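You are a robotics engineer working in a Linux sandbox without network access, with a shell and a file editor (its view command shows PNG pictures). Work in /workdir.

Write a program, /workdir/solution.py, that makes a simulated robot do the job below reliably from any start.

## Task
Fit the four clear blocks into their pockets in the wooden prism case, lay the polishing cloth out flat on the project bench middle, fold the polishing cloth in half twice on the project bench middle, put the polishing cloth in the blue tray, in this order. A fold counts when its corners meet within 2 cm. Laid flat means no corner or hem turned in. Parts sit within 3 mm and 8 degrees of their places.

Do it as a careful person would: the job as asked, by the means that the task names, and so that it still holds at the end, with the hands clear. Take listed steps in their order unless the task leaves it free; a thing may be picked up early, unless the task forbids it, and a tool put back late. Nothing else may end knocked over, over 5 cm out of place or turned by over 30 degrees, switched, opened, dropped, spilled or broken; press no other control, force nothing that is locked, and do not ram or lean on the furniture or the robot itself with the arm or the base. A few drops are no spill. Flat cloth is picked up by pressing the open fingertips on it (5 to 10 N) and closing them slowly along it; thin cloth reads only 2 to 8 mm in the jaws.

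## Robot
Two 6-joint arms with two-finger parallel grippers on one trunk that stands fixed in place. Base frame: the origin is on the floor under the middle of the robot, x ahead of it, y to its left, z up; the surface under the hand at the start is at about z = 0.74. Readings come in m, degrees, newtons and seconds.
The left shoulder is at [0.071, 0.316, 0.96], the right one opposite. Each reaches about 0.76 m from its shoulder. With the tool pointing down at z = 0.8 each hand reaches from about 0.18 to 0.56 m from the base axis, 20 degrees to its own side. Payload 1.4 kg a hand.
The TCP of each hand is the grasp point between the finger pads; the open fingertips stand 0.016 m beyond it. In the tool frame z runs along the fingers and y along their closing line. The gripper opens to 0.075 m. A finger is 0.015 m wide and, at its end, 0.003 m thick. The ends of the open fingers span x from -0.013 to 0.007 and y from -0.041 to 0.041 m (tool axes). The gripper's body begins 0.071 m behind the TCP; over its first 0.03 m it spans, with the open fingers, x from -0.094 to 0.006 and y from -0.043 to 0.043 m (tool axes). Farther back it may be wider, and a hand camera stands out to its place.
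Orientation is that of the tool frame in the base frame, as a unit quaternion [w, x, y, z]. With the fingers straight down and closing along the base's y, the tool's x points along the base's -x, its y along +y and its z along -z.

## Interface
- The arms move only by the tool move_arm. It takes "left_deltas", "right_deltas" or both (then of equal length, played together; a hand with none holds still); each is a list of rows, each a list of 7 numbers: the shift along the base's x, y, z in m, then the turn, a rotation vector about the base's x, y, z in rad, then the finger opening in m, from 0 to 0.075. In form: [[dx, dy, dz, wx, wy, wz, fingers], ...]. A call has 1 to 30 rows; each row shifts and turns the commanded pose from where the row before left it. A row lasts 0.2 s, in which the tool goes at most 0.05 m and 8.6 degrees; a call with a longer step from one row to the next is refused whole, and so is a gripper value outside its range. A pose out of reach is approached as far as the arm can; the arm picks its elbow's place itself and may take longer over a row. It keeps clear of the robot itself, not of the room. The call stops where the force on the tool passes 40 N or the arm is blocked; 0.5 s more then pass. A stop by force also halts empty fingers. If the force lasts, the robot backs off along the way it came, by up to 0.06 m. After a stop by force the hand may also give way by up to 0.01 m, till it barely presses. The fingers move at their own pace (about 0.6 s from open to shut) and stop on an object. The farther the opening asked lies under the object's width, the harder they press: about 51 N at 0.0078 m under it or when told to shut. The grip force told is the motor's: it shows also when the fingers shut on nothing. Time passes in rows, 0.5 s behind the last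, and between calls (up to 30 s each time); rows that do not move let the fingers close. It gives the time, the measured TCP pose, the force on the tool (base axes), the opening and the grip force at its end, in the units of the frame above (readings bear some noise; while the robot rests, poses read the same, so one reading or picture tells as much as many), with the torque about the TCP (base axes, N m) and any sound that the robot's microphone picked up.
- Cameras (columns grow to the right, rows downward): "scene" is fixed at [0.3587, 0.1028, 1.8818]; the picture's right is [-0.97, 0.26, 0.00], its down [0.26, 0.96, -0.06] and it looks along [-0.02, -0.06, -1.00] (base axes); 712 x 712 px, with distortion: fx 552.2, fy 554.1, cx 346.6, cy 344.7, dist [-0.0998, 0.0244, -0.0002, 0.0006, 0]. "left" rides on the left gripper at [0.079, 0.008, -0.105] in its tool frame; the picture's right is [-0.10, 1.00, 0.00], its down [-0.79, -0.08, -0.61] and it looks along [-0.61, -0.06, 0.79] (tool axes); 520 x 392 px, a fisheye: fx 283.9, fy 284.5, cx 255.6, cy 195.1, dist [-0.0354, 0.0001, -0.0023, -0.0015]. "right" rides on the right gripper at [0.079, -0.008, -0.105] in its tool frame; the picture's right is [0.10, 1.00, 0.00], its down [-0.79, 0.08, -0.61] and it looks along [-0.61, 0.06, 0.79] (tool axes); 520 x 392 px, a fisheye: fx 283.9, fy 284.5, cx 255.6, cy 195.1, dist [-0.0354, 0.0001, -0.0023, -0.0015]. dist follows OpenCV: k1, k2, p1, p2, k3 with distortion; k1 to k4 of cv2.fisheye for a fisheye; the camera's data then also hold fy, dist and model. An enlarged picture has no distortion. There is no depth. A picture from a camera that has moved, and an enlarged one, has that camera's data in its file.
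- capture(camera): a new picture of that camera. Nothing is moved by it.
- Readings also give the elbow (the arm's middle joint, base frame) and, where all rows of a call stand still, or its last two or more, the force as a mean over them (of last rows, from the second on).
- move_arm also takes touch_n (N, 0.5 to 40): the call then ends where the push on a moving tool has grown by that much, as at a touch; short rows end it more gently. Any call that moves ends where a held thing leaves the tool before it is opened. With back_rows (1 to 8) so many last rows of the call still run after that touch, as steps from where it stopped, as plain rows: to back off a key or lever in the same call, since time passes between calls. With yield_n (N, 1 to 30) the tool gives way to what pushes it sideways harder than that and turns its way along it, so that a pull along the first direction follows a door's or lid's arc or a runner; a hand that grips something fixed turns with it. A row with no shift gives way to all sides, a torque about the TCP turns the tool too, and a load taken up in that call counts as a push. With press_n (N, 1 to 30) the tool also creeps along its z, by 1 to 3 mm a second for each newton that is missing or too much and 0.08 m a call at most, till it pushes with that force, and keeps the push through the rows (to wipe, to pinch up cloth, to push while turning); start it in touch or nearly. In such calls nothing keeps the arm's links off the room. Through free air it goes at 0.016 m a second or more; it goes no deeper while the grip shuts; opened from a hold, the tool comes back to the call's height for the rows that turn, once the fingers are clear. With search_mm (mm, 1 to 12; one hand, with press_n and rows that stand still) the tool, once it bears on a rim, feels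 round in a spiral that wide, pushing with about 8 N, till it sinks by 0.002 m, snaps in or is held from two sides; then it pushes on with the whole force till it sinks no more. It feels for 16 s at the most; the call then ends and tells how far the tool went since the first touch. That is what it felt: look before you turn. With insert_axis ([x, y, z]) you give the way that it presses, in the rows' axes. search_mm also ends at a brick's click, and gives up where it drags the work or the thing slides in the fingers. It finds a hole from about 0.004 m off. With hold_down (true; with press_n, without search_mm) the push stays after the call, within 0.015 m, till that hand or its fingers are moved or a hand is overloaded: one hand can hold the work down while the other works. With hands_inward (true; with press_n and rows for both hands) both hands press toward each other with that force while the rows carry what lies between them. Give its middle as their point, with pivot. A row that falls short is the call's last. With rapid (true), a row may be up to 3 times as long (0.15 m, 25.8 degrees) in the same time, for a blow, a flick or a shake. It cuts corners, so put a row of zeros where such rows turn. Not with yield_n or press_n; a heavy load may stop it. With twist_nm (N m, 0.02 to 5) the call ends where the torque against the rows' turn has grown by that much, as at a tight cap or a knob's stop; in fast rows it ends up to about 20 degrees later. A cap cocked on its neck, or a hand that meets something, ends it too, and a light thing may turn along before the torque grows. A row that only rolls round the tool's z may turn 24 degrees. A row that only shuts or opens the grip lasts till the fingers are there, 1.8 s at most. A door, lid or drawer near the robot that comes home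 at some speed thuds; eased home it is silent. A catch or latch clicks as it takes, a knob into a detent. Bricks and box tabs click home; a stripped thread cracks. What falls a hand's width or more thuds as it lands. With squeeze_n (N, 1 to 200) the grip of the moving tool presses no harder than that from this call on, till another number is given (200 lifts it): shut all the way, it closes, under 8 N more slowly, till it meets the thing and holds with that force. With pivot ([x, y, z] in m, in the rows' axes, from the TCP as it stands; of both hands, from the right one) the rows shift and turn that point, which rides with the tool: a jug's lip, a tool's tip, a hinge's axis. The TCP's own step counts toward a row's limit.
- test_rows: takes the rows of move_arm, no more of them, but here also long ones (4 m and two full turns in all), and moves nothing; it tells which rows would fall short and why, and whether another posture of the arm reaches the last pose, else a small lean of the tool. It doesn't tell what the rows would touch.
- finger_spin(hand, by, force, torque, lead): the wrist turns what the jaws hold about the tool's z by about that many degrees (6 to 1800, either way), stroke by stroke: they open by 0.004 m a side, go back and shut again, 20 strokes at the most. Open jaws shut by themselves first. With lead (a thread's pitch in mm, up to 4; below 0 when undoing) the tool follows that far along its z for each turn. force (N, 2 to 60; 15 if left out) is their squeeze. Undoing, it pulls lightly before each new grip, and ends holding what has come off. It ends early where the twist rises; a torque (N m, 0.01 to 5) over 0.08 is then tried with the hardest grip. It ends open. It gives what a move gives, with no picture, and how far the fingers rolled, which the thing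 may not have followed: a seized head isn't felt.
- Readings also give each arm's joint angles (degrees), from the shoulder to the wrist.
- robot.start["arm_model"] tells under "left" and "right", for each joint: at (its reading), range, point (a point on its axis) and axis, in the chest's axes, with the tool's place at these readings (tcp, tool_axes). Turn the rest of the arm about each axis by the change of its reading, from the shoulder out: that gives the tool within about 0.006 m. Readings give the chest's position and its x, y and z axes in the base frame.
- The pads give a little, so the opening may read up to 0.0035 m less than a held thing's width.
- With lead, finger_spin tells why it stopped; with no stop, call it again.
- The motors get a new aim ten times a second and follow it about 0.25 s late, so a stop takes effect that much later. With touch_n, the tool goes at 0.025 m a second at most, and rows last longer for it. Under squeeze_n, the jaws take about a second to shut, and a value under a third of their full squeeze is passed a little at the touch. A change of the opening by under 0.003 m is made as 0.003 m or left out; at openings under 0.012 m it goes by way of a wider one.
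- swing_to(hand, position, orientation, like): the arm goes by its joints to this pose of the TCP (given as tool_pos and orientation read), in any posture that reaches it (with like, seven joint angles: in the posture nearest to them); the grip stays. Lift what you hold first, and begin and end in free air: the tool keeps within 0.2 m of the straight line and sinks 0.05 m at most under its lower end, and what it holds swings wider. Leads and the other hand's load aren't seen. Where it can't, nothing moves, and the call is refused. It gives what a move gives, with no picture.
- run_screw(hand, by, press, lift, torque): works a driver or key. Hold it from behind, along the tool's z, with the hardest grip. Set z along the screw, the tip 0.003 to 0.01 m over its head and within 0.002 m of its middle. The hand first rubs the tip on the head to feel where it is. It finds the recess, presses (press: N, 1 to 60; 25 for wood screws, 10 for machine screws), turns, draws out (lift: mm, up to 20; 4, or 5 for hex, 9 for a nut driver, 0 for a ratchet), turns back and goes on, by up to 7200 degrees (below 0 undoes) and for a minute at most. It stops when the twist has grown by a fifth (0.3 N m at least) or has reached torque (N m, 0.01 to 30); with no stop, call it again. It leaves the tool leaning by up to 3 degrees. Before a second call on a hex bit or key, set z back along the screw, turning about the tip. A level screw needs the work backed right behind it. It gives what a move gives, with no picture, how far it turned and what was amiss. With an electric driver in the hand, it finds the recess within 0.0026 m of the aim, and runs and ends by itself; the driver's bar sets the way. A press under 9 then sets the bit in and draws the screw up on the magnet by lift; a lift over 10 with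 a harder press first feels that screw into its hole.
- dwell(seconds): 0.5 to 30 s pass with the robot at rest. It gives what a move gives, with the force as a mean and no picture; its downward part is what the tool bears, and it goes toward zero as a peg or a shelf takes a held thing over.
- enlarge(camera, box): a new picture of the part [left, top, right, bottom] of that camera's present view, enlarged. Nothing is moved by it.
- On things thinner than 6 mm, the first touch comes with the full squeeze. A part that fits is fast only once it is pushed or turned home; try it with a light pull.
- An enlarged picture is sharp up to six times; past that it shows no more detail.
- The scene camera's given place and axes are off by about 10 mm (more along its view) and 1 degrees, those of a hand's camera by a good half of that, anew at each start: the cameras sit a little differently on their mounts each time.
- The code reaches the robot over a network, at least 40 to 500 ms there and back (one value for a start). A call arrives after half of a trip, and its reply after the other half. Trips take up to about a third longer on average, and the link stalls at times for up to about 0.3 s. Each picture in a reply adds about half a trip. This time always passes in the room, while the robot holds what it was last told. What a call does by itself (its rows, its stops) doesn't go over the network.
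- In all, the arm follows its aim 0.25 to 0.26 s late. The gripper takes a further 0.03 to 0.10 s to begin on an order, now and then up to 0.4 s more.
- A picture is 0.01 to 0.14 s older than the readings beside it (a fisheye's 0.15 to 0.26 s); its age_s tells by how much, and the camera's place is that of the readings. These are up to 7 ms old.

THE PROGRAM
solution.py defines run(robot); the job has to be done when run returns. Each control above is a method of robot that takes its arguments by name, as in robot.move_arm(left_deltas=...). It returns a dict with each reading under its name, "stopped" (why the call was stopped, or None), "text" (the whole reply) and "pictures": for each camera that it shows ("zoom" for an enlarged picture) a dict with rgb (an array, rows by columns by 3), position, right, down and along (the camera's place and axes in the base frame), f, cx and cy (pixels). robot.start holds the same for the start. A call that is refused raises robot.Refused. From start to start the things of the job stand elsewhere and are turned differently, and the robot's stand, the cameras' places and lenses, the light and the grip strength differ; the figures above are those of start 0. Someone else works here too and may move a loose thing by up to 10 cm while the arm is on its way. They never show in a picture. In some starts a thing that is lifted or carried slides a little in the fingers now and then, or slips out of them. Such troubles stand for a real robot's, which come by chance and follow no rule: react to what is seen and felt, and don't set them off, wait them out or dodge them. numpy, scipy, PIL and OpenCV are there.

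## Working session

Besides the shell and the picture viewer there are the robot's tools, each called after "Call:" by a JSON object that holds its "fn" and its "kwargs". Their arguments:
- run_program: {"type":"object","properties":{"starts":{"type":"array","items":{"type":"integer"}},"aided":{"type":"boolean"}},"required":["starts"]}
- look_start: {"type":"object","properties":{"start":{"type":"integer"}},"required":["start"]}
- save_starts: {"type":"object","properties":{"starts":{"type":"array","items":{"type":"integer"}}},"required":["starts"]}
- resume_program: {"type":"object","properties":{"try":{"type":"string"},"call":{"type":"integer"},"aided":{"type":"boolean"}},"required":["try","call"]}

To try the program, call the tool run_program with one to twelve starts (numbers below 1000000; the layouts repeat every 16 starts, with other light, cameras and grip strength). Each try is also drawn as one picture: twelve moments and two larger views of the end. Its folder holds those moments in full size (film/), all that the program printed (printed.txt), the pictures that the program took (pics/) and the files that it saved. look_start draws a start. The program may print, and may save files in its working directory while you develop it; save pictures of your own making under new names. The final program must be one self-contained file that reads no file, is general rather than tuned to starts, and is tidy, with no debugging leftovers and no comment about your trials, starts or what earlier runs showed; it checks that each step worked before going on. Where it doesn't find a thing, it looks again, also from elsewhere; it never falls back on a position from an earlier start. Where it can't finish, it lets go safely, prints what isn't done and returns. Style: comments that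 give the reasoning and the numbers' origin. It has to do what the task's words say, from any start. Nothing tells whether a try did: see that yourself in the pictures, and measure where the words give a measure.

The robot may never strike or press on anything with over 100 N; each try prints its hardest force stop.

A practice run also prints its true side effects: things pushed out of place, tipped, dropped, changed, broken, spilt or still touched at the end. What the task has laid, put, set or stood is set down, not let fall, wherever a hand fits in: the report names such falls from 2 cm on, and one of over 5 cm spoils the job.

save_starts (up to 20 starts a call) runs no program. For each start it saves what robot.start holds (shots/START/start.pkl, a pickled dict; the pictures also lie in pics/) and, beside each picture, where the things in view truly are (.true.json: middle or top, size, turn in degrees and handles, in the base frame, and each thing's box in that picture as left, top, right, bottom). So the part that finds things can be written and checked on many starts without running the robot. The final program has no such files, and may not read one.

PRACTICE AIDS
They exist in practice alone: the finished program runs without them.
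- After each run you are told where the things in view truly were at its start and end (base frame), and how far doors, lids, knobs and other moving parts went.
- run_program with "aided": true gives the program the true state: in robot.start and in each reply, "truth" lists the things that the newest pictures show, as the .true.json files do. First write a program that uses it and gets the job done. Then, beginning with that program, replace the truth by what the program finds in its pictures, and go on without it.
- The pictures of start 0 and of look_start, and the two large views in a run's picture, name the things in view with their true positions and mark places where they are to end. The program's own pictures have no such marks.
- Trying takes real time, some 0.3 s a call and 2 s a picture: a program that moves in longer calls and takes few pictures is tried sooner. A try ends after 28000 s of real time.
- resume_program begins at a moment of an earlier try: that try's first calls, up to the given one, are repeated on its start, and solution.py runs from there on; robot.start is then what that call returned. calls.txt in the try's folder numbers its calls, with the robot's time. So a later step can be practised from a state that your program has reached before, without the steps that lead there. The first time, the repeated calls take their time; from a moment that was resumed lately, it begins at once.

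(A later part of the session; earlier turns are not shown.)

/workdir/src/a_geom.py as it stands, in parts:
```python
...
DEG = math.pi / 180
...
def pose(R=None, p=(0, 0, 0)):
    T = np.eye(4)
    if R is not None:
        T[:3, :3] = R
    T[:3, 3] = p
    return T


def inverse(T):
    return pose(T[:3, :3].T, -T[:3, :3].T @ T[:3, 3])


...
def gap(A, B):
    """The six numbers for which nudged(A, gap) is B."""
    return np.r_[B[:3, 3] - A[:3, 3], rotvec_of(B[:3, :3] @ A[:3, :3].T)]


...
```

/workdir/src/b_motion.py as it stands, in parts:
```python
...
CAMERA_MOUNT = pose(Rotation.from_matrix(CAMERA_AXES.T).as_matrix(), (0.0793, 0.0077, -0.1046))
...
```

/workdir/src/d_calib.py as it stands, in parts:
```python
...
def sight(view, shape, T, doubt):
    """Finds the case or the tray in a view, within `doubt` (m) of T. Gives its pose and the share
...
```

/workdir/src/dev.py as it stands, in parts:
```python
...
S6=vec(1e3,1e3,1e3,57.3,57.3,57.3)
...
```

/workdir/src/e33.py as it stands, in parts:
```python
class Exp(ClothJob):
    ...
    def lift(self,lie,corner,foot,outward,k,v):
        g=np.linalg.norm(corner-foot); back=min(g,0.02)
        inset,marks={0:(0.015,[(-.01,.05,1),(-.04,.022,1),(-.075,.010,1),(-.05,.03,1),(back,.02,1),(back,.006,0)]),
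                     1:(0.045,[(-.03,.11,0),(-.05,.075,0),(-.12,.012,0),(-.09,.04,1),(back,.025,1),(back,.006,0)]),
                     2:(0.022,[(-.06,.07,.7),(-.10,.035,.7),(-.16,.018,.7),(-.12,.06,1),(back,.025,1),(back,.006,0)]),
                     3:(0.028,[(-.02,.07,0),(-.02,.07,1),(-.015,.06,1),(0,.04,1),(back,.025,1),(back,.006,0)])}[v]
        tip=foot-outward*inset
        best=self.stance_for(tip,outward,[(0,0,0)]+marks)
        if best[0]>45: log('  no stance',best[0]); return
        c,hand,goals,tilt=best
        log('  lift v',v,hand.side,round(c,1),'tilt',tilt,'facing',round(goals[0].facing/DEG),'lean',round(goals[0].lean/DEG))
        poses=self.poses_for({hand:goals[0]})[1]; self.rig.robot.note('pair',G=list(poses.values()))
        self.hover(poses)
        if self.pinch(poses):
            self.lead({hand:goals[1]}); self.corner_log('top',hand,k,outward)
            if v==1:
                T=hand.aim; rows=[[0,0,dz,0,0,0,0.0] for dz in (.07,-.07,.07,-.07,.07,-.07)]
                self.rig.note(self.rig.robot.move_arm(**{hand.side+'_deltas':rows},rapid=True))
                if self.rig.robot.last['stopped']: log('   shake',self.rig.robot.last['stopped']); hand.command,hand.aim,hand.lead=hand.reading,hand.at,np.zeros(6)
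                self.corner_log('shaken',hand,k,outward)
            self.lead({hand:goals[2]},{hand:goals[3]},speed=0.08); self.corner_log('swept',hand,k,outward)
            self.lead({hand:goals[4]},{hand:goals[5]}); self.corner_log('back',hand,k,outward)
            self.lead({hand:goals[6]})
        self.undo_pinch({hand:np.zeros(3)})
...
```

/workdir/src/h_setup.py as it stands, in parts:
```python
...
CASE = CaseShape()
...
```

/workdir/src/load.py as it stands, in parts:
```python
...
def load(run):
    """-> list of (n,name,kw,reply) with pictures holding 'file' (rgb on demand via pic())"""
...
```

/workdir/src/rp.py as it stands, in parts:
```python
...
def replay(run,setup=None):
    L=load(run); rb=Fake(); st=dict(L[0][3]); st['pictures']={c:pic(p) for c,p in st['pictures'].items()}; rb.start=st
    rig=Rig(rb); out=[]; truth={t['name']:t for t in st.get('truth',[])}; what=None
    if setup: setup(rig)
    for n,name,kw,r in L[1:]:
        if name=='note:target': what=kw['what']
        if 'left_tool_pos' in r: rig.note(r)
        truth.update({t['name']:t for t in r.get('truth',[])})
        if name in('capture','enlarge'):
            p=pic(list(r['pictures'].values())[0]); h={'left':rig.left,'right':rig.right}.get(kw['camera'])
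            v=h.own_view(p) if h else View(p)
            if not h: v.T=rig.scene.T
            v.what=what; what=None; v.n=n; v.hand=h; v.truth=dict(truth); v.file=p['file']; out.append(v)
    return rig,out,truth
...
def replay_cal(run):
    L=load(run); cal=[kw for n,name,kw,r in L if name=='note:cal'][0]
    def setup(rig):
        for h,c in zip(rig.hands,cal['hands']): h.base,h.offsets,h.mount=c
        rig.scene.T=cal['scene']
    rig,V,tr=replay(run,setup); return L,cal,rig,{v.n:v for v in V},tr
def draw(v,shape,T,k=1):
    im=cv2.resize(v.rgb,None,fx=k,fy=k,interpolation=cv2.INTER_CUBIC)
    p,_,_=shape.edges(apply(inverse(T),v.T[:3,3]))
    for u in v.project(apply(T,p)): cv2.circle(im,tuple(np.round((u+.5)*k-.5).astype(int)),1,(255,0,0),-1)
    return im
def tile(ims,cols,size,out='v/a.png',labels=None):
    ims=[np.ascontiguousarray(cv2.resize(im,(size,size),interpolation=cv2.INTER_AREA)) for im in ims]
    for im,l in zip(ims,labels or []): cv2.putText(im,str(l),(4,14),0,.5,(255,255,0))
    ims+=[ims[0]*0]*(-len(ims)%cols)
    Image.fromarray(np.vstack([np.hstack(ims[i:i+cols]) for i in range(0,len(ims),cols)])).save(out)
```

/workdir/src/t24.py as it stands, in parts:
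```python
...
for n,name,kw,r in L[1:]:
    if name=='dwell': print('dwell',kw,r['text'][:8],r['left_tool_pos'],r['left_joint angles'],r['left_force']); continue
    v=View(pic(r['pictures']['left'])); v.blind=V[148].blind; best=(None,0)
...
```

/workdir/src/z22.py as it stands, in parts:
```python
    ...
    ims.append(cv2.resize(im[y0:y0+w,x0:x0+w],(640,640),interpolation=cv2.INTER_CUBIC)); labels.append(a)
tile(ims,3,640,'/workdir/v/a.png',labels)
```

```bash
cd /workdir; cat src/g_plan.py; cat src/e6.py src/e32.py; grep -n "^def \|^class \|^[A-Z_]* =" src/c_fit.py src/d_calib.py src/f_blocks.py
```

```text
# ---------------------------------------------------------------------------
# Planning how to take a block and where to put it
# ---------------------------------------------------------------------------

PAD = vec(0.0004, 0, 0.009)     # the middle of the pad's last 14 mm (tool axes)
EVEN_LEAN = 18 * DEG            # at this lean the wedge of a finger stands symmetric
CARRY_HEIGHT = 0.046            # over the blocks on the board, and low enough for a slip to do no harm
# A seated block stands 11 mm deep in the foam; the fingertips keep 2.5 mm over that.
TIP_LEVEL = -BLOCK_HEIGHT / 2 + 0.0135

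# For each block: the heading of a closing line, a point on it midway between the jaws, the width
# there, and a cost for how poorly it holds. The half-round's corners come last.
JAW_LINES = {
    "triangle": [(a, along(a) * 0.0075, 0.045, 0.0) for a in vec(90, 210, 330) * DEG],
    "half-round": [(90 * DEG, EY * 0.002, 0.028, 0.0), (0.0, EY * -0.0105, 0.056, 4.0)],
    "oblong": [(90 * DEG, np.zeros(3), 0.028, 0.0), (0.0, np.zeros(3), 0.056, 0.3)],
    "round": [(a, np.zeros(3), 0.0373, 0.0) for a in np.arange(11.25, 180, 22.5) * DEG],
}

Grasp = namedtuple("Grasp", "tool width cost seats")    # tool: in the block's frame; seats: leaves its foot free
Move = namedtuple("Move", "cost grasp opening goal seats")


@functools.cache
def grasps_for(name):
    """All ways to hold a block. The jaws may turn to any angle about their closing line."""
    # Each line: its direction, middle, width and cost, and a direction in which the fingertips are to
    # end at a given level.
    lines = [(along(angle), middle, width, cost, EZ, TIP_LEVEL) for angle, middle, width, cost in JAW_LINES[name]]
    # To turn over a block that lies on its side: by its ends at half height, or by its two bases.
    if name == "half-round":
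        lines.append((EX, np.zeros(3), 0.056, 2.0, EY, -0.0108))
    else:
        lines += [(axis, middle, width, cost + 0.5, None, None) for axis, middle, width, cost, _, _ in lines]
    lines.append((EZ, np.zeros(3), BLOCK_HEIGHT, 3.0, None, None))
    grasps = []
    for axis, middle, width, cost, up, level in lines:
        for y, angle in itertools.product((axis, -axis), np.arange(0, 360, 6) * DEG):
            z = turn(y * angle) @ (EX if axis is EZ else -EZ)
            R = np.array([np.cross(y, z), y, z]).T
            tool = pose(R, middle - R @ PAD)
            if up is not None:
                tool = shifted(tool, up * (level - (apply(tool, FINGER[:4]) @ up).min()))
            if up is None or z @ up < -0.65:
                grasps.append(Grasp(tool, width, cost, up is EZ))
    return grasps


def way_out(T):
    """Upward, as nearly as that keeps the jaws in the planes of what they straddle."""
    return unit(EZ - T[:3, 1] * T[2, 1])


def lowest_of(name, T):
    return apply(T, BLOCKS[name].corners)[:, 2].min()


def pose_cost(room, hand, T, opening, ignore):
    """How awkward it is to come down to the tool pose T with this opening; infinite if it can't be."""
    if T[2, 2] > -0.45:
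        return math.inf
    above = shifted(T, way_out(T) * 0.04)
    slack = min(spare(hand.joints(T)), spare(hand.joints(above)))
    if slack < 2 * DEG:
        return math.inf
    fingers = finger_points(opening)
    tips = room.clearance(apply(T, fingers), ignore)
    if tips < 0.0003:
        return math.inf
    tips = min(tips + 0.004, room.clearance(apply(between(T, above, 0.3), fingers), ignore))
    body = room.body_clearance(hand, T)
    if tips < 0.001 or body < 0.005 or self_clearance(hand.joints(T)) < 0:
        return math.inf
    lean = math.atan2(-T[2, 0], -T[2, 2])
    return (((lean - EVEN_LEAN / 2) / (25 * DEG)) ** 2 + max(0, 1 - slack / (15 * DEG)) * 1.5
            + max(0, 1 - body / 0.025) * 2 + max(0, 1 - tips / 0.004) + (T[2, 1] / 0.5) ** 2)


class Planner:
    """Chooses moves for one block, given where everything is now."""

    def __init__(self, room, hand, name):
        self.room, self.hand, self.name, self.known = room, hand, name, {}

    def cost(self, T, opening):
        key = (np.round(T[:3] * 2000).astype(int).tobytes(), round(opening, 4))
            self.known[key] = pose_cost(self.room, self.hand, T, opening, (self.name,))

    def picks(self, block, grasps):
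        """(cost, grasp, opening) for the grasps that can take the block where it lies; the jaws
        come down 8 mm wide of it on each side, or 4 mm where it is tight."""
        found = []
        for grasp in grasps:
            for extra, surcharge in ((0.016, 0.0), (0.008, 1.0)):
                cost = self.cost(block @ grasp.tool, grasp.width + extra)
                if cost < math.inf:
                    found.append((cost + grasp.cost + surcharge, grasp, grasp.width + extra))
                    break
        return sorted(found, key=lambda pick: pick[0])

    def seatings(self, grasp, pocket):
        """(cost, the block's pose) for each way round in which this grasp can seat it."""
        count = SYMMETRY[self.name]
        goals = [pocket @ pose(turn(EZ * 2 * math.pi * i / count)) for i in range(count)]
        costs = [(self.cost(goal @ grasp.tool, grasp.width + 0.006), goal) for goal in goals]
        return [(cost, goal) for cost, goal in costs if cost < math.inf]

    def roll_cost(self, A, B):
        return abs(self.hand.joints(A)[5] - self.hand.joints(B)[5]) / (180 * DEG)

    def direct_moves(self, block, pocket):
        grasps = [grasp for grasp in grasps_for(self.name) if grasp.seats]
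        return sorted((Move(cost + seating + self.roll_cost(block @ grasp.tool, goal @ grasp.tool), grasp, opening, goal, True)
                       for cost, grasp, opening in self.picks(block, grasps)
                       for seating, goal in self.seatings(grasp, pocket)), key=lambda move: move.cost)

    def free_spots(self, near):
        """Level places for a block, well clear of all else and in easy reach, on the board or the bench."""
        room, spots = self.room, []
        for x, y in itertools.product(np.arange(room.front + 0.06, room.front + 0.42, 0.02), np.arange(0.15, room.left - 0.1, 0.02)):
            on_board = room.within("board", vec(x, y, 0)) > 0.03
            spot = vec(x, y, BENCH_Z + BOARD_HEIGHT * on_board)
            ring = at_height(np.r_[arc(0.035, 0, 315, 7), [[0, 0]]], 0.005) + spot
            space = room.clearance(ring, (self.name, "board") if on_board else (self.name,), bench=False)
            if space > 0.012:
                reach = np.linalg.norm(spot[:2] - self.hand.shoulder[:2])
                spots.append((((reach - 0.38) / 0.1) ** 2 + np.linalg.norm(spot - near) * 3 + (0.03 - space) * 60, spot))
        chosen = []
        for cost, spot in sorted(spots, key=lambda item: item[0]):
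            if len(chosen) < 5 and all(np.linalg.norm(spot - other) > 0.06 for _, other in chosen):
                chosen.append((cost, spot))
        return chosen

    def seating_grasps(self, pocket):
        """(cost, grasp) for the grasps that can seat the block, the best first."""
        return sorted(((min(cost for cost, _ in found) + grasp.cost, grasp) for grasp in grasps_for(self.name)
                       if grasp.seats for found in [self.seatings(grasp, pocket)] if found), key=lambda item: item[0])

    def detours(self, block, pocket, picks):
        """Moves that lay the block flat somewhere from where another grasp can seat it. A block that
        is turned over may be let go on its edge up to 30 degrees short: it then settles by itself."""
        seating = self.seating_grasps(pocket)[:12]
        tilts = [np.eye(3)]
        if block[2, 2] < 0.7:
            down = block[:3, :3].T @ -EZ
            tilts += [turn(unit(np.cross(down, -EZ)) * angle) for angle in vec(10, 20, 30) * DEG]
        moves = []
        for (spot_cost, spot), yaw in itertools.product(self.free_spots(block[:3, 3]), np.arange(0, 360, 30) * DEG):
            flat = level_pose(spot[0], spot[1], spot[2] + BLOCK_HEIGHT / 2, yaw)
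            onward = min((cost + self.cost(flat @ grasp.tool, grasp.width + 0.016) for cost, grasp in seating), default=math.inf)
            for tilt, flip in itertools.product(tilts if onward < math.inf else [], (0, 1) if len(tilts) > 1 else (0,)):
                turned = turn(EY * math.pi * flip)
                goal = pose(flat[:3, :3] @ (turned @ tilt.T if flip else tilt), flat[:3, 3])
                goal = raised(goal, spot[2] - lowest_of(self.name, goal))
                for cost, grasp, opening in picks:
                    cost += self.cost(goal @ grasp.tool, grasp.width + 0.008) + (1 - tilt[2, 2]) * 12
                    if cost < math.inf:
                        cost += self.roll_cost(block @ grasp.tool, goal @ grasp.tool)
                        moves.append(Move(cost + onward + spot_cost + 1, grasp, opening, goal, False))
        return sorted(moves, key=lambda move: move.cost)

    def moves(self, block, pocket):
        """The moves that bring the block nearer to its pocket, the best first."""
        moves = self.direct_moves(block, pocket)
        if not moves or moves[0].cost > 4.5:
            picks = self.picks(block, grasps_for(self.name))
            moves += self.detours(block, pocket, picks[:40] if block[2, 2] < 0.7 else picks[:8])
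        return sorted(moves, key=lambda move: move.cost)
def run(robot):
    robot=Rec(robot); rig=Rig(robot); place=Place(rig)
    try:
        place.get_ready(); log('ready',robot.n,robot.last.get('t'),_tm.time()-robot.t0)
        robot.note('cal',hands=[(h.base,h.offsets,h.mount) for h in rig.hands],scene=rig.scene.T,front=place.room.front,left=place.room.left,things={n:T for n,(p,T) in place.room.things.items()})
        BlockJob(place).work()
        place.park(); rig.look(None,ball(place.pose_of(CASE)[:3,3],0.13))
    except Exception:
        import traceback; log(traceback.format_exc())
    log('end',robot.n,_tm.time()-robot.t0)
def run(robot):
    robot,rig,place,s=quick(robot); job=ClothJob(place)
    try:
        job.make_room()
        job.put_away(job.fold_twice(job.centre(job.lay_out())))
    except Exception:
        import traceback; log(traceback.format_exc())
    log('end',robot.n,_tm.time()-robot.t0)
src/c_fit.py:8:def arc(radius, first, last, pieces):
src/c_fit.py:13:def rectangle(length, width):
src/c_fit.py:17:def sides_of(polygon):
src/c_fit.py:24:def outside_by(polygon, points):
src/c_fit.py:30:def widened(polygon, by):
src/c_fit.py:36:def at_height(points, z):
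src/c_fit.py:40:def round_the_rim(polygon, spacing):
src/c_fit.py:51:def warmth(rgb):
src/c_fit.py:56:def lack_of_tint(rgb):
src/c_fit.py:61:def darkness(rgb):
src/c_fit.py:65:class Prism:
src/c_fit.py:97:OUTLINES = {                  # about each block's centre of mass
src/c_fit.py:105:def block_shape(name, spacing=0.002):
src/c_fit.py:111:BLOCKS = {name: block_shape(name) for name in OUTLINES}
src/c_fit.py:112:SYMMETRY = {"triangle": 3, "half-round": 1, "oblong": 2, "round": 16}
src/c_fit.py:115:class CaseShape:
src/c_fit.py:149:TRAY = Prism(np.concatenate([arc(0.01, 90 * i, 90 * i + 90, 3) + corner
src/c_fit.py:152:BOARD = Prism(rectangle(0.18, 0.145), 0, BOARD_HEIGHT, 0.004, cue=lambda rgb: -warmth(rgb))
src/c_fit.py:155:def edge_hits(view, shape, T, reach, shift):
src/c_fit.py:184:LEVEL = vec(1, 1, 1e-5, 1e-5, 1e-5, 1)      # spreads for a thing that can only slide on the bench
src/c_fit.py:185:FREE = np.ones(6)
src/c_fit.py:188:def fit_shape(shape, T, views, reaches, spreads=FREE, axes=np.eye(3)):
src/c_fit.py:218:class Plan:
src/c_fit.py:254:def yaw_of(T):
src/c_fit.py:258:def search_for(view, shape, low, high, yaws, scales=(1.0,)):
src/c_fit.py:276:def find_bench_corner(view):
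src/d_calib.py:9:FREE_SIGHT = vec(-math.sin(20 * DEG), 0, math.cos(20 * DEG))
src/d_calib.py:12:def viewpoint(hand, target, distance, axes):
src/d_calib.py:17:def ball(middle, radius):
src/d_calib.py:21:def spread_out(hand, poses, count):
src/d_calib.py:30:def sight(view, shape, T, doubt):
src/d_calib.py:40:def calibrate(rig, things, sightings):
src/f_blocks.py:8:COARSE_BLOCKS = {name: block_shape(name, 0.0065) for name in BLOCKS}
src/f_blocks.py:11:def top_of(name):
src/f_blocks.py:18:BLOCK_TOPS = {name: top_of(name) for name in BLOCKS}
src/f_blocks.py:21:def tint_steps(view, blur):
src/f_blocks.py:30:def outline_scores(prism, R, p, views, steps):
src/f_blocks.py:52:def resting_guesses(name, spot, levels, count, random):
src/f_blocks.py:65:def best_pose(name, R, p, views, stages, random, spreads=FREE, axes=np.eye(3)):
src/f_blocks.py:79:def stages_for(views, spot, blurs=(0.003, 0.0015, 0.0008)):
src/f_blocks.py:84:def upright(T):
src/f_blocks.py:89:def identify(names, spot, levels, views, random):
```

```bash
cd /workdir; ls -d runs/008* runs/009*; d=$(ls -d runs/008_start0 runs/009_start0 2>/dev/null | tail -1); grep -v "^find\|^ spot\|^stock" $d/log.txt | cut -c1-150 | head -70; sed -n 140,153p src/c_fit.py; sed -n 28,38p src/d_calib.py
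```

```text
runs/008_start1
runs/008_start10
runs/008_start12
runs/008_start5
runs/009_start0
runs/009_start12
runs/009_start2
runs/009_start3
runs/009_start7
runs/009_start9
calibrated 10 [0.1 0.6 1.2 0.7 0.8 1.3 0.1 0.2 0.3 0.3]
calibrated 18 [0.2 0.6 1.2 0.7 0.7 1.3 0.2 0.6 0.5 0.8 0.4 1.2 0.3 1.1 1.1 0.5 1.1 0.6]
ready 47 None 166.24213194847107
hardest 1.1664000000000012
options [('triangle', 1.8, True), ('half-round', 7.3, False), ('oblong', 2.7, True), ('round', 0.7, True)]
73 hover round 0.05 [  5.0075  10.805    0.0003   0.0027   0.0053 -19.4349]
hardest 1.1664000000000012
options [('triangle', 1.8, True), ('half-round', 7.3, False), ('oblong', 2.7, True), ('round', 0.3, True)]
85 hover round 0.01 [ 0.0204  2.6158  0.0056 -0.0063 -0.0019  0.4029]
hardest 1.1664000000000012
options [('triangle', 1.8, True), ('half-round', 7.3, False), ('oblong', 2.7, True), ('round', 0.3, True)]
97 hover round 0.61 [ 0.1968  0.3679 -0.0584 -0.1804  0.0227 -3.3528]
99 down [0.3668 0.627  2.8812 0.0524 0.01   0.125 ]
100 gripped 0.0361 0.0373
102 in hand 0.63 [ 2.6971 -0.544   0.7238  1.0573 -3.57    9.6339]
103 case 0.84 [-0.2099  0.509  -0.7156 -0.0561  0.0407 -0.1319]
105 low [-1.8839 -0.7749 -2.7577  0.0327  0.154   0.0488]
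106 in [ 3.9869 -1.7352  0.2966  0.7175 -0.53    0.285 ] [ 1.7  0.9 -0.2] [-0.1438 -0.9896  0.    ]
hardest 1.1664000000000012
options [('triangle', 1.8, True), ('half-round', 7.3, False), ('oblong', 2.7, True)]
111 hover triangle 0.34 [  4.5766  23.5339  -0.012   -0.0498   0.0085 -21.9383]
hardest 1.1664000000000012
options [('half-round', 7.3, False), ('oblong', 2.7, True), ('triangle', 1.8, True)]
123 hover triangle 0.73 [ 0.006   0.6444 -0.006  -0.0426 -0.1614 -0.2904]
125 down [-0.2518 -0.9521  0.7555 -0.0354  0.3436  0.1333]
126 gripped 0.0437 0.045
128 in hand 0.74 [ 0.0299  0.2015 -0.5568 -0.248   2.726   1.0489]
129 case 0.15 [ 2.9779  2.1074 -0.7497  0.002   0.0036  2.2406]
hardest 1.1664000000000012
options [('half-round', 7.3, False), ('oblong', 2.7, True), ('triangle', 1.9, True)]
142 hover triangle 0.73 [ 0.5982  0.7773 -0.0133 -0.164  -0.1973 -0.3671]
144 down [-0.0551  0.3107 -1.1739  0.0825  0.2763 -0.0553]
145 gripped 0.0437 0.045
147 in hand 0.78 [ 0.0656  0.2154 -0.3577 -0.5934  2.2109  0.868 ]
148 case 0.17 [ 5.1936  1.1738  0.7731 -0.0024 -0.0098  1.3924]
hardest 1.1664000000000012
options [('half-round', 7.3, False), ('oblong', 2.7, True), ('triangle', 1.7, True)]
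161 hover triangle 0.73 [ 0.179  -0.0526 -0.0197  0.0156 -0.2043 -0.1371]
163 down [-0.2079 -0.3878 -0.3952  0.0558  0.5494 -0.0011]
164 gripped 0.0437 0.045
166 in hand 0.89 [ 0.3693  0.255  -5.6974 -0.0223  3.0544  1.4143]
167 case 0.37 [24.5962 -6.3529 -7.9634 -0.0573  0.0441  0.4634]
hardest 1.1664000000000012
options [('half-round', 7.3, False), ('oblong', 2.7, True), ('triangle', 1.7, True)]
180 hover triangle 0.73 [ 0.0626  0.2139 -0.0067 -0.0173 -0.2152 -0.2451]
182 down [-0.0845  0.1693  0.2221  0.0614  0.7408  0.2246]
183 gripped 0.0437 0.045
185 in hand 0.81 [-0.0177  0.1656 -0.6916 -0.6616  2.5766  0.4683]
186 case 0.18 [ 4.8501  2.0066 -0.9091 -0.0003  0.0123  2.1547]
hardest 1.1664000000000012
options [('half-round', 7.3, False), ('oblong', 2.7, True), ('triangle', 1.7, True)]
199 hover triangle 0.73 [ 0.1703  0.0947 -0.0024  0.0124 -0.2    -0.3376]
201 down [ 1.1278 -0.3131  0.8766  0.1197  0.1264  0.2315]
202 gripped 0.0437 0.045
204 in hand 0.8 [-0.0448  0.1095 -0.7512 -0.7668  2.3641  0.4453]
205 case 0.19 [ 0.9057  2.4549  0.6253  0.0108 -0.013   1.8656]
hardest 1.1664000000000012
options [('half-round', 7.3, False), ('oblong', 2.7, True), ('triangle', 1.7, True)]
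218 hover triangle 0.73 [ 0.2763 -0.0089 -0.0031  0.0118 -0.1943 -0.2512]
220 down [-0.5242  0.4818 -0.7917  0.1759  0.2282  0.2618]
221 gripped 0.0437 0.045
223 in hand 0.81 [-0.0849  0.1423 -1.071  -0.8798  2.1597  0.3213]
224 case 0.18 [ 5.7307  2.049   1.7371  0.0234 -0.0371  1.6836]
hardest 1.1664000000000012
options [('half-round', 7.3, False), ('oblong', 2.7, True), ('triangle', 1.7, True)]
237 hover triangle 0.73 [ 0.1124  0.638   0.0031 -0.0079 -0.2444 -0.2565]
239 down [-0.1412  0.6749  0.9798  0.3491  0.2568  0.3451]
240 gripped 0.0437 0.045
242 in hand 0.82 [ 0.043   0.1622 -0.352  -0.7347  2.336   0.4776]
243 case 0.25 [ 17.3666  -5.6042 -10.2549  -0.0825  -0.0583   0.9269]
            parts.append((at_height(points, z)[keep], ways[keep], -normals[keep]))
        return [np.concatenate(column) for column in zip(*parts)]

    def patches(self):
        """Polygons and their brightness, seen from above against a bench of brightness 1."""
        return [(self.box.outline, 0.6), (self.foam, 0.0)] + [(hole, 0.7) for hole in self.holes.values()]


TRAY_SIDE, TRAY_HEIGHT = 0.259, 0.025
TRAY = Prism(np.concatenate([arc(0.01, 90 * i, 90 * i + 90, 3) + corner
                             for i, corner in enumerate(rectangle(TRAY_SIDE - 0.02, TRAY_SIDE - 0.02))]),
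             0, TRAY_HEIGHT, 0.004, taper=0.002)
BOARD = Prism(rectangle(0.18, 0.145), 0, BOARD_HEIGHT, 0.004, cue=lambda rgb: -warmth(rgb))



def sight(view, shape, T, doubt):
    """Finds the case or the tray in a view, within `doubt` (m) of T. Gives its pose and the share
    of its edges that were found; the share is 0 where it isn't there."""
    reach = shape.radius + doubt
    yaws = yaw_of(T) + np.arange(-9, 9.1, 3) * DEG
    fits = [fit_shape(shape, rough, [view], (0.016, 0.012, 0.008, 0.005, 0.003, 0.0015), vec(0.03, 0.03, 0.02, 0.06, 0.06, 0.2))
            for rough in search_for(view, shape, T[:2, 3] - reach, T[:2, 3] + reach, yaws, (0.95, 1, 1.05))[:2]]
    return max(fits, key=lambda fit: fit[1], default=(T, 0.0))
```

```bash
cd /workdir/src; cat rp.py | head -50; cat > z23.py <<'E'
from rp import *
L,cal,rig,V,tr=replay_cal('/workdir/runs/009_start0')
last=None; tm={}
for n,name,kw,r in L:
    if 't' in r: last=r['t']
    if name=='move_arm': tm=r['t']
    if n in V and name=='capture' and kw.get('camera')=='left' and n>60 and n<260:
        v=V[n]; t=[x for x in r.get('truth',[]) if 'case' in x['name']]
        if not t: continue
        T0=cal['things']['case'] if 'things' in cal else None
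        T,share=sight(v,CASE,T0,0.06)
        cam=T0@inverse(T)@v.T
        tool=v.T@inverse(rig.left.mount)
        print(n,round(share,2),'cam err',(gap(v.T,cam)*S6).round(1),'lean',round(math.atan2(-tool[2,0],-tool[2,2])/DEG),'q',(v.links/DEG).round(),'age',list(r['pictures'].values())[0].get('age_s'), r.get('t'),tm)
E
python3 z23.py 2>&1 | tail -20
```

```text
import sys,json,time,glob; sys.path.insert(0,'/workdir/src'); from load import *
for f in sorted(glob.glob('/workdir/src/[a-z]_*.py'))+['/workdir/src/dev.py']: exec(compile(open(f).read(),f,'exec'))
class Fake: pass
def replay(run,setup=None):
    L=load(run); rb=Fake(); st=dict(L[0][3]); st['pictures']={c:pic(p) for c,p in st['pictures'].items()}; rb.start=st
    rig=Rig(rb); out=[]; truth={t['name']:t for t in st.get('truth',[])}; what=None
    if setup: setup(rig)
    for n,name,kw,r in L[1:]:
        if name=='note:target': what=kw['what']
        if 'left_tool_pos' in r: rig.note(r)
        truth.update({t['name']:t for t in r.get('truth',[])})
        if name in('capture','enlarge'):
            p=pic(list(r['pictures'].values())[0]); h={'left':rig.left,'right':rig.right}.get(kw['camera'])
            v=h.own_view(p) if h else View(p)
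            if not h: v.T=rig.scene.T
            v.what=what; what=None; v.n=n; v.hand=h; v.truth=dict(truth); v.file=p['file']; out.append(v)
    return rig,out,truth
def tpose(t): return level_pose(*t['centre'][:2],BENCH_Z,t['yaw']*DEG)
NAMES={'triangle':'triangular prism','half-round':'half-round block','oblong':'oblong block','round':'round block'}
def replay6(s):
    C=pickle.load(open('/workdir/v/cal6.pkl','rb'))[s]
    def setup(rig):
        for h,c in zip(rig.hands,C[0]): h.base,h.offsets,h.mount=c
        rig.scene.T=C[1]
    return replay(f'/workdir/runs/006_start{s}',setup)+(C,)
def replay_cal(run):
    L=load(run); cal=[kw for n,name,kw,r in L if name=='note:cal'][0]
    def setup(rig):
        for h,c in zip(rig.hands,cal['hands']): h.base,h.offsets,h.mount=c
        rig.scene.T=cal['scene']
    rig,V,tr=replay(run,setup); return L,cal,rig,{v.n:v for v in V},tr
def draw(v,shape,T,k=1):
    im=cv2.resize(v.rgb,None,fx=k,fy=k,interpolation=cv2.INTER_CUBIC)
    p,_,_=shape.edges(apply(inverse(T),v.T[:3,3]))
    for u in v.project(apply(T,p)): cv2.circle(im,tuple(np.round((u+.5)*k-.5).astype(int)),1,(255,0,0),-1)
    return im
def tile(ims,cols,size,out='v/a.png',labels=None):
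    ims=[np.ascontiguousarray(cv2.resize(im,(size,size),interpolation=cv2.INTER_AREA)) for im in ims]
    for im,l in zip(ims,labels or []): cv2.putText(im,str(l),(4,14),0,.5,(255,255,0))
    ims+=[ims[0]*0]*(-len(ims)%cols)
    Image.fromarray(np.vstack([np.hstack(ims[i:i+cols]) for i in range(0,len(ims),cols)])).save(out)
103 0.74 cam err [-0.2 -1.6  0.5  0.2 -0.1  0.2] lean 18 q [-13.  63.  46.  57.  88.  -7.] age 0.183 None 236.3
129 0.16 cam err [ -91.4 -185.4   -2.     4.3    3.1    6.9] lean 28 q [-4. 72. 30. 54. 85. -9.] age 0.179 None 293.2
148 0.19 cam err [-111.9 -236.5   -8.1    2.6   -2.6    9.9] lean 29 q [-4. 70. 35. 51. 85. -9.] age 0.21 None 338.7
167 0.92 cam err [ 4.   1.   5.5  0.2 -1.6 -0. ] lean 29 q [-4. 70. 35. 51. 85. -9.] age 0.19 None 382.0
186 0.16 cam err [-132.7 -173.4   13.5    2.     1.1   -0.9] lean 27 q [-4. 72. 33. 53. 85. -9.] age 0.191 None 424.4
205 0.11 cam err [-104.  -196.4   17.3   -3.6   -0.5    6.4] lean 28 q [-4. 71. 33. 52. 85. -9.] age 0.187 None 467.3
224 0.19 cam err [-100.9 -203.    11.4   -3.5   -1.3    7. ] lean 28 q [-4. 70. 34. 51. 85. -9.] age 0.19 None 510.0
243 0.96 cam err [ 6.2  1.   7.6  0.3 -2.3 -0.1] lean 29 q [-4. 71. 33. 51. 85. -9.] age 0.186 None 553.2
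```

```bash
cd /workdir/src; cat > z23.py <<'E'
from rp import *
L,cal,rig,V,tr=replay_cal('/workdir/runs/009_start0')
T0=cal['things']['case']; ims=[]; lab=[]
for n in (103,129,148,167):
    v=V[n]; ims.append(draw(v,CASE,T0)[:392,64:456]); lab.append(n)
for n,name,kw,r in L:
    if n in (127,128,129,130) and not name.startswith('note'): print(n,name,r.get('t'),r.get('left_joint angles'),r.get('left_force'),r.get('left_wrist_torque'))
tile(ims,4,480,'/workdir/v/a.png',lab)
E
python3 z23.py 2>&1 | tail -20
```

```text
127 move_arm 293.2 [-4.1, 72.6, 0.0, 29.5, 54.4, 84.7, -9.2] [1.5, 0.7, -0.9] [-0.03, 0.05, 0.01]
128 enlarge None None None None
129 capture None None None None
130 move_arm 297.4 [4.1, 27.3, 0.0, 122.0, 5.7, 84.3, -9.8] [-0.3, -0.1, 0.0] [0.0, -0.03, 0.01]
```

View /workdir/v/a.png

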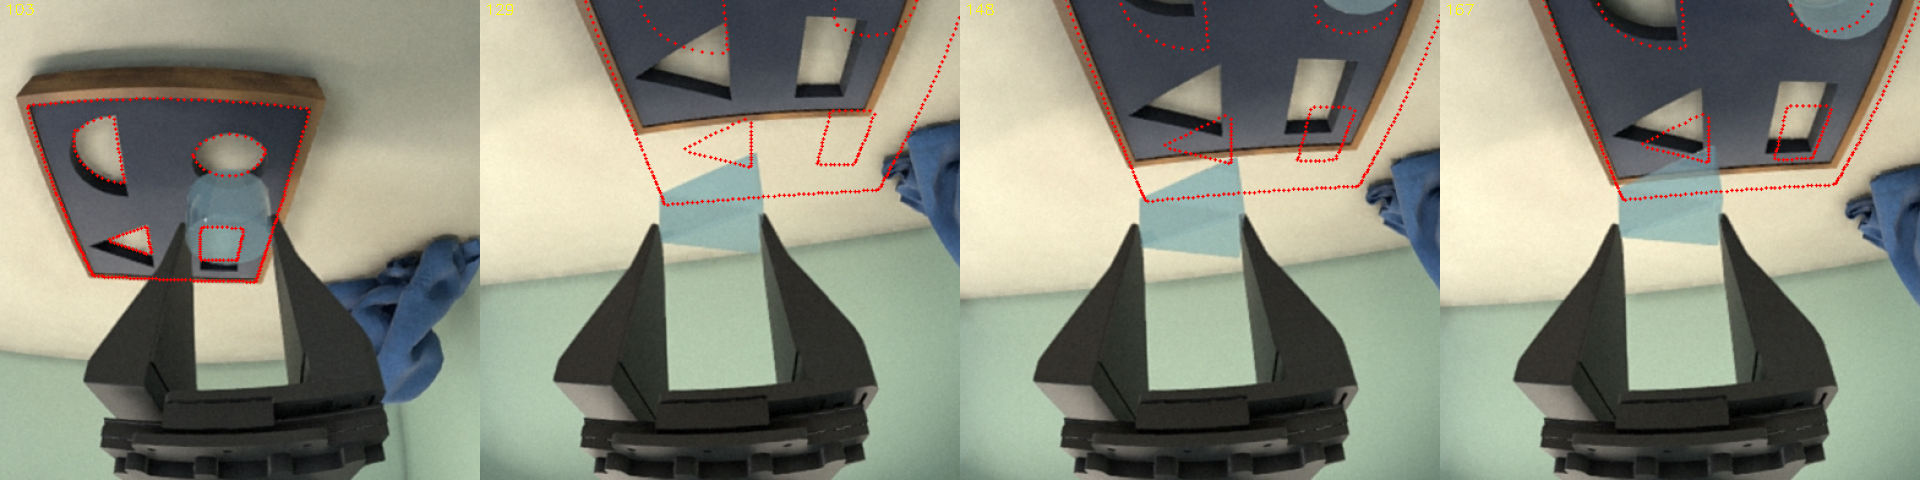

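```bash
cd /workdir/src; cat > z23.py <<'E'
from rp import *
L=load('/workdir/runs/009_start0'); last=None
for n,name,kw,r in L:
    if 'left_tool_pos' in r:
        w,x,y,z=r['left_orientation']; last=pose(Rotation.from_quat([x,y,z,w]).as_matrix(),r['left_tool_pos']); lr=r; ln=n
    if name in('capture','enlarge') and kw['camera']=='left' and n in (73,85,97,103,111,123,128,129,147,148,166,167,186,205):
        p=list(r['pictures'].values())[0]; G=pose(np.array([p['right'],p['down'],p['along']]).T,p['position'])
        print(n,name,(gap(last@CAMERA_MOUNT,G)*S6).round(1)[:3 if name=='enlarge' else 6],lr['left_joint angles'],lr['text'][:0])
for n,name,kw,r in L:
    if n==127: print(np.array(kw['left_deltas']).round(4)[-8:]); print(r['text'][:900])
E
python3 z23.py 2>&1 | tail -50; grep -n "hover\|  case\|^[0-9]* case" ../runs/009_start{2,3,7,12}/log.txt ../runs/008_start*/log.txt | awk '{print $2,$3,$4,$5}' | awk '{printf "%s; ", $0}' | cut -c1-2500
```

```text
73 enlarge [-0.6  0.4 -0.1] [-18.7, 61.9, 0.0, 50.0, 73.9, 100.3, 6.9] 
85 enlarge [-3.2 -0.8 -2.6] [-23.5, 64.1, 0.0, 44.8, 56.2, 90.1, -0.1] 
97 enlarge [-0.4  0.9  0.2] [-23.4, 64.8, 0.0, 44.5, 57.0, 90.3, 0.1] 
103 capture [-0.8  0.1 -0.  -0.1  0.1  0. ] [-12.4, 62.7, 0.0, 46.1, 57.4, 87.8, -7.5] 
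111 enlarge [-2.6 -0.5 -1. ] [-21.5, 4.1, 0.0, 141.3, 14.1, 75.6, -26.6] 
123 enlarge [-0.5  0.2  0.1] [-21.4, 3.6, 0.0, 140.5, 13.7, 75.6, -26.4] 
128 enlarge [-1.   0.3 -3.8] [-4.1, 72.6, 0.0, 29.5, 54.4, 84.7, -9.2] 
129 capture [-0.5  0.5 -6.5 -0.2  0.6  0.1] [-4.1, 72.6, 0.0, 29.5, 54.4, 84.7, -9.2] 
147 enlarge [1.6 0.4 2.4] [-4.3, 69.6, 0.0, 35.5, 50.4, 84.8, -9.3] 
148 capture [ 1.3  0.4  2.1  0.1 -0.7 -0. ] [-4.3, 69.6, 0.0, 35.5, 50.4, 84.8, -9.3] 
166 enlarge [1.1 0.9 1.9] [-4.4, 69.6, 0.0, 35.2, 50.7, 84.8, -9.3] 
167 capture [ 0.9  0.8  1.8 -0.1 -0.6 -0. ] [-4.4, 69.6, 0.0, 35.2, 50.7, 84.8, -9.3] 
186 capture [ 3.4  0.6  1.5  0.1 -1.3  0. ] [-4.3, 71.8, 0.0, 32.6, 53.2, 84.9, -9.0] 
205 capture [ 2.2  0.7  2.1  0.1 -1.  -0. ] [-4.3, 71.0, 0.0, 33.6, 51.6, 84.9, -8.9] 
[[ 0.0241 -0.0045 -0.0004  0.0017  0.0002  0.0031  0.036 ]
 [ 0.0241 -0.0054 -0.0004  0.0016 -0.0001  0.0032  0.036 ]
 [ 0.0241 -0.0063 -0.0004  0.0015 -0.0005  0.0032  0.036 ]
 [ 0.0241 -0.0071 -0.0004  0.0014 -0.0008  0.0032  0.036 ]
 [ 0.0242 -0.008  -0.0003  0.0013 -0.0011  0.0033  0.036 ]
 [ 0.015  -0.0055 -0.0002  0.0007 -0.0009  0.002   0.036 ]
 [ 0.0069 -0.0025 -0.0001  0.0003 -0.0004  0.0009  0.036 ]
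 [ 0.0025 -0.0009 -0.      0.0001 -0.0001  0.0003  0.036 ]]
t: 293.2
left_tool_pos: [0.6393, 0.3327, 0.809]
left_orientation: [0.208, 0.054, 0.976, -0.021]
left_force: [1.5, 0.7, -0.9]
left_wrist_torque: [-0.03, 0.05, 0.01]
left_opening: 0.0437
left_grasp_force: 45.8
left_joint angles: [-4.1, 72.6, 0.0, 29.5, 54.4, 84.7, -9.2]
left_elbow: [0.331, 0.3191, 1.0391]
right_tool_pos: [0.129, -0.5272, 0.9791]
right_orientation: [0.002, 0.609, 0.793, -0.001]
right_force: [-0.1, 0.0, -0.2]
right_wrist_torque: [0.04, -0.01, 0.0]
right_opening: 0.075
right_grasp_force: 0.1
right_joint angles: [-73.5, 1.8, 0.0, 103.0, 75.0, 89.9, 1.7]
right_elbow: [0.068, -0.3271, 1.224]
left joints allow a turn about the tool's z of: [110.0, -130.0]
chest position: [0.0001, -0.0001, 0.9601]
chest axes: [[1.0, 0.0, 0.0], [0.0, 1.0, 0.0], [0.0, 0.0, 1.0]]
stops so far: 1
hover round 0.84 [-0.4057; case 0.79 [-1.8177 -2.6172; hover oblong 1.0 [-1.4879; case 0.88 [ 1.3375; hover half-round 1.0 [-0.8577; hover half-round 0.81 [-0.1719; case 0.86 [ 1.1572; hover triangle 0.87 [-0.1631; hover triangle 0.76 [-0.3765; case 0.73 [ 0.1202; hover round 0.81 [-0.1895; case 0.89 [-0.35 0.0093; hover triangle 0.87 [-1.4424; case 0.98 [ 1.322; hover half-round 0.93 [; case 0.92 [-0.8098 -0.469; hover oblong 0.73 [; hover oblong 0.87 [-0.5488; case 0.98 [ 0.1633; case 0.98 [ 0.5315; hover triangle 0.92 [-0.2227; case 0.88 [-0.0604 -0.52; hover oblong 0.87 [-0.4327; case 0.77 [-1.3102 -0.4242; case 0.83 [ 1.9638; hover oblong 1.0 [-0.2798; case 0.81 [ 1.6237; hover round 0.89 [-0.0676; case 0.8 [-2.9597 0.1891; hover half-round 0.87 [; hover half-round 0.94 [-0.2197; case 0.95 [ 2.8713; case 0.98 [ 1.7933; hover triangle 0.87 [; case 0.89 [ 0.0867; hover round 0.76 [; case 0.98 [ 1.1032; hover oblong 0.95 [; case 0.87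 [-0.7287 -0.7874; case 0.86 [-0.0655 0.0566; case 0.88 [ 0.1161; hover half-round 0.87 [; case 0.85 [-0.3402 0.0444; hover round 0.72 [; case 0.94 [ 0.4627; hover triangle 0.74 [-0.1337; case 0.96 [-3.1662 -4.9854; hover oblong 0.87 [-0.3877; case 0.92 [-0.4264 0.1133; hover half-round 0.51 [-1.6404; case 0.97 [ 0.0053; hover round 0.04 [-18.5352; hover round 0.7 [-0.9943; case 0.92 [-0.535 -0.6315; hover oblong 0.89 [-0.3211; case 0.96 [-0.0729 2.0299; hover triangle 0.75 [; case 0.95 [ 0.5078; hover half-round 0.66 [-1.6479; hover half-round 0.82 [-1.1962; case 0.99 [-0.3874 0.0701; hover triangle 0.74 [; case 0.87 [ 0.3879; hover round 0.57 [-0.0915; case 0.96 [ 0.5292; hover oblong 0.66 [; case 0.81 [-1.2516 -1.5607; hover half-round 0.57 [-0.4792; case 0.79 [ 0.3824; hover round 0.01 [-13.8728; hover round 0.72 [; case 0.92 [ 0.0738; hover oblong 0.86 [-0.3335; case 0.98 [-0.6518 1.0899; hover triangle 0.74 [; case 0.93 [ 0.8382; hover half-round 0.88 [; hover half-round 0.6 [; case 0.89 [-0.0789 -0.2507; 
```

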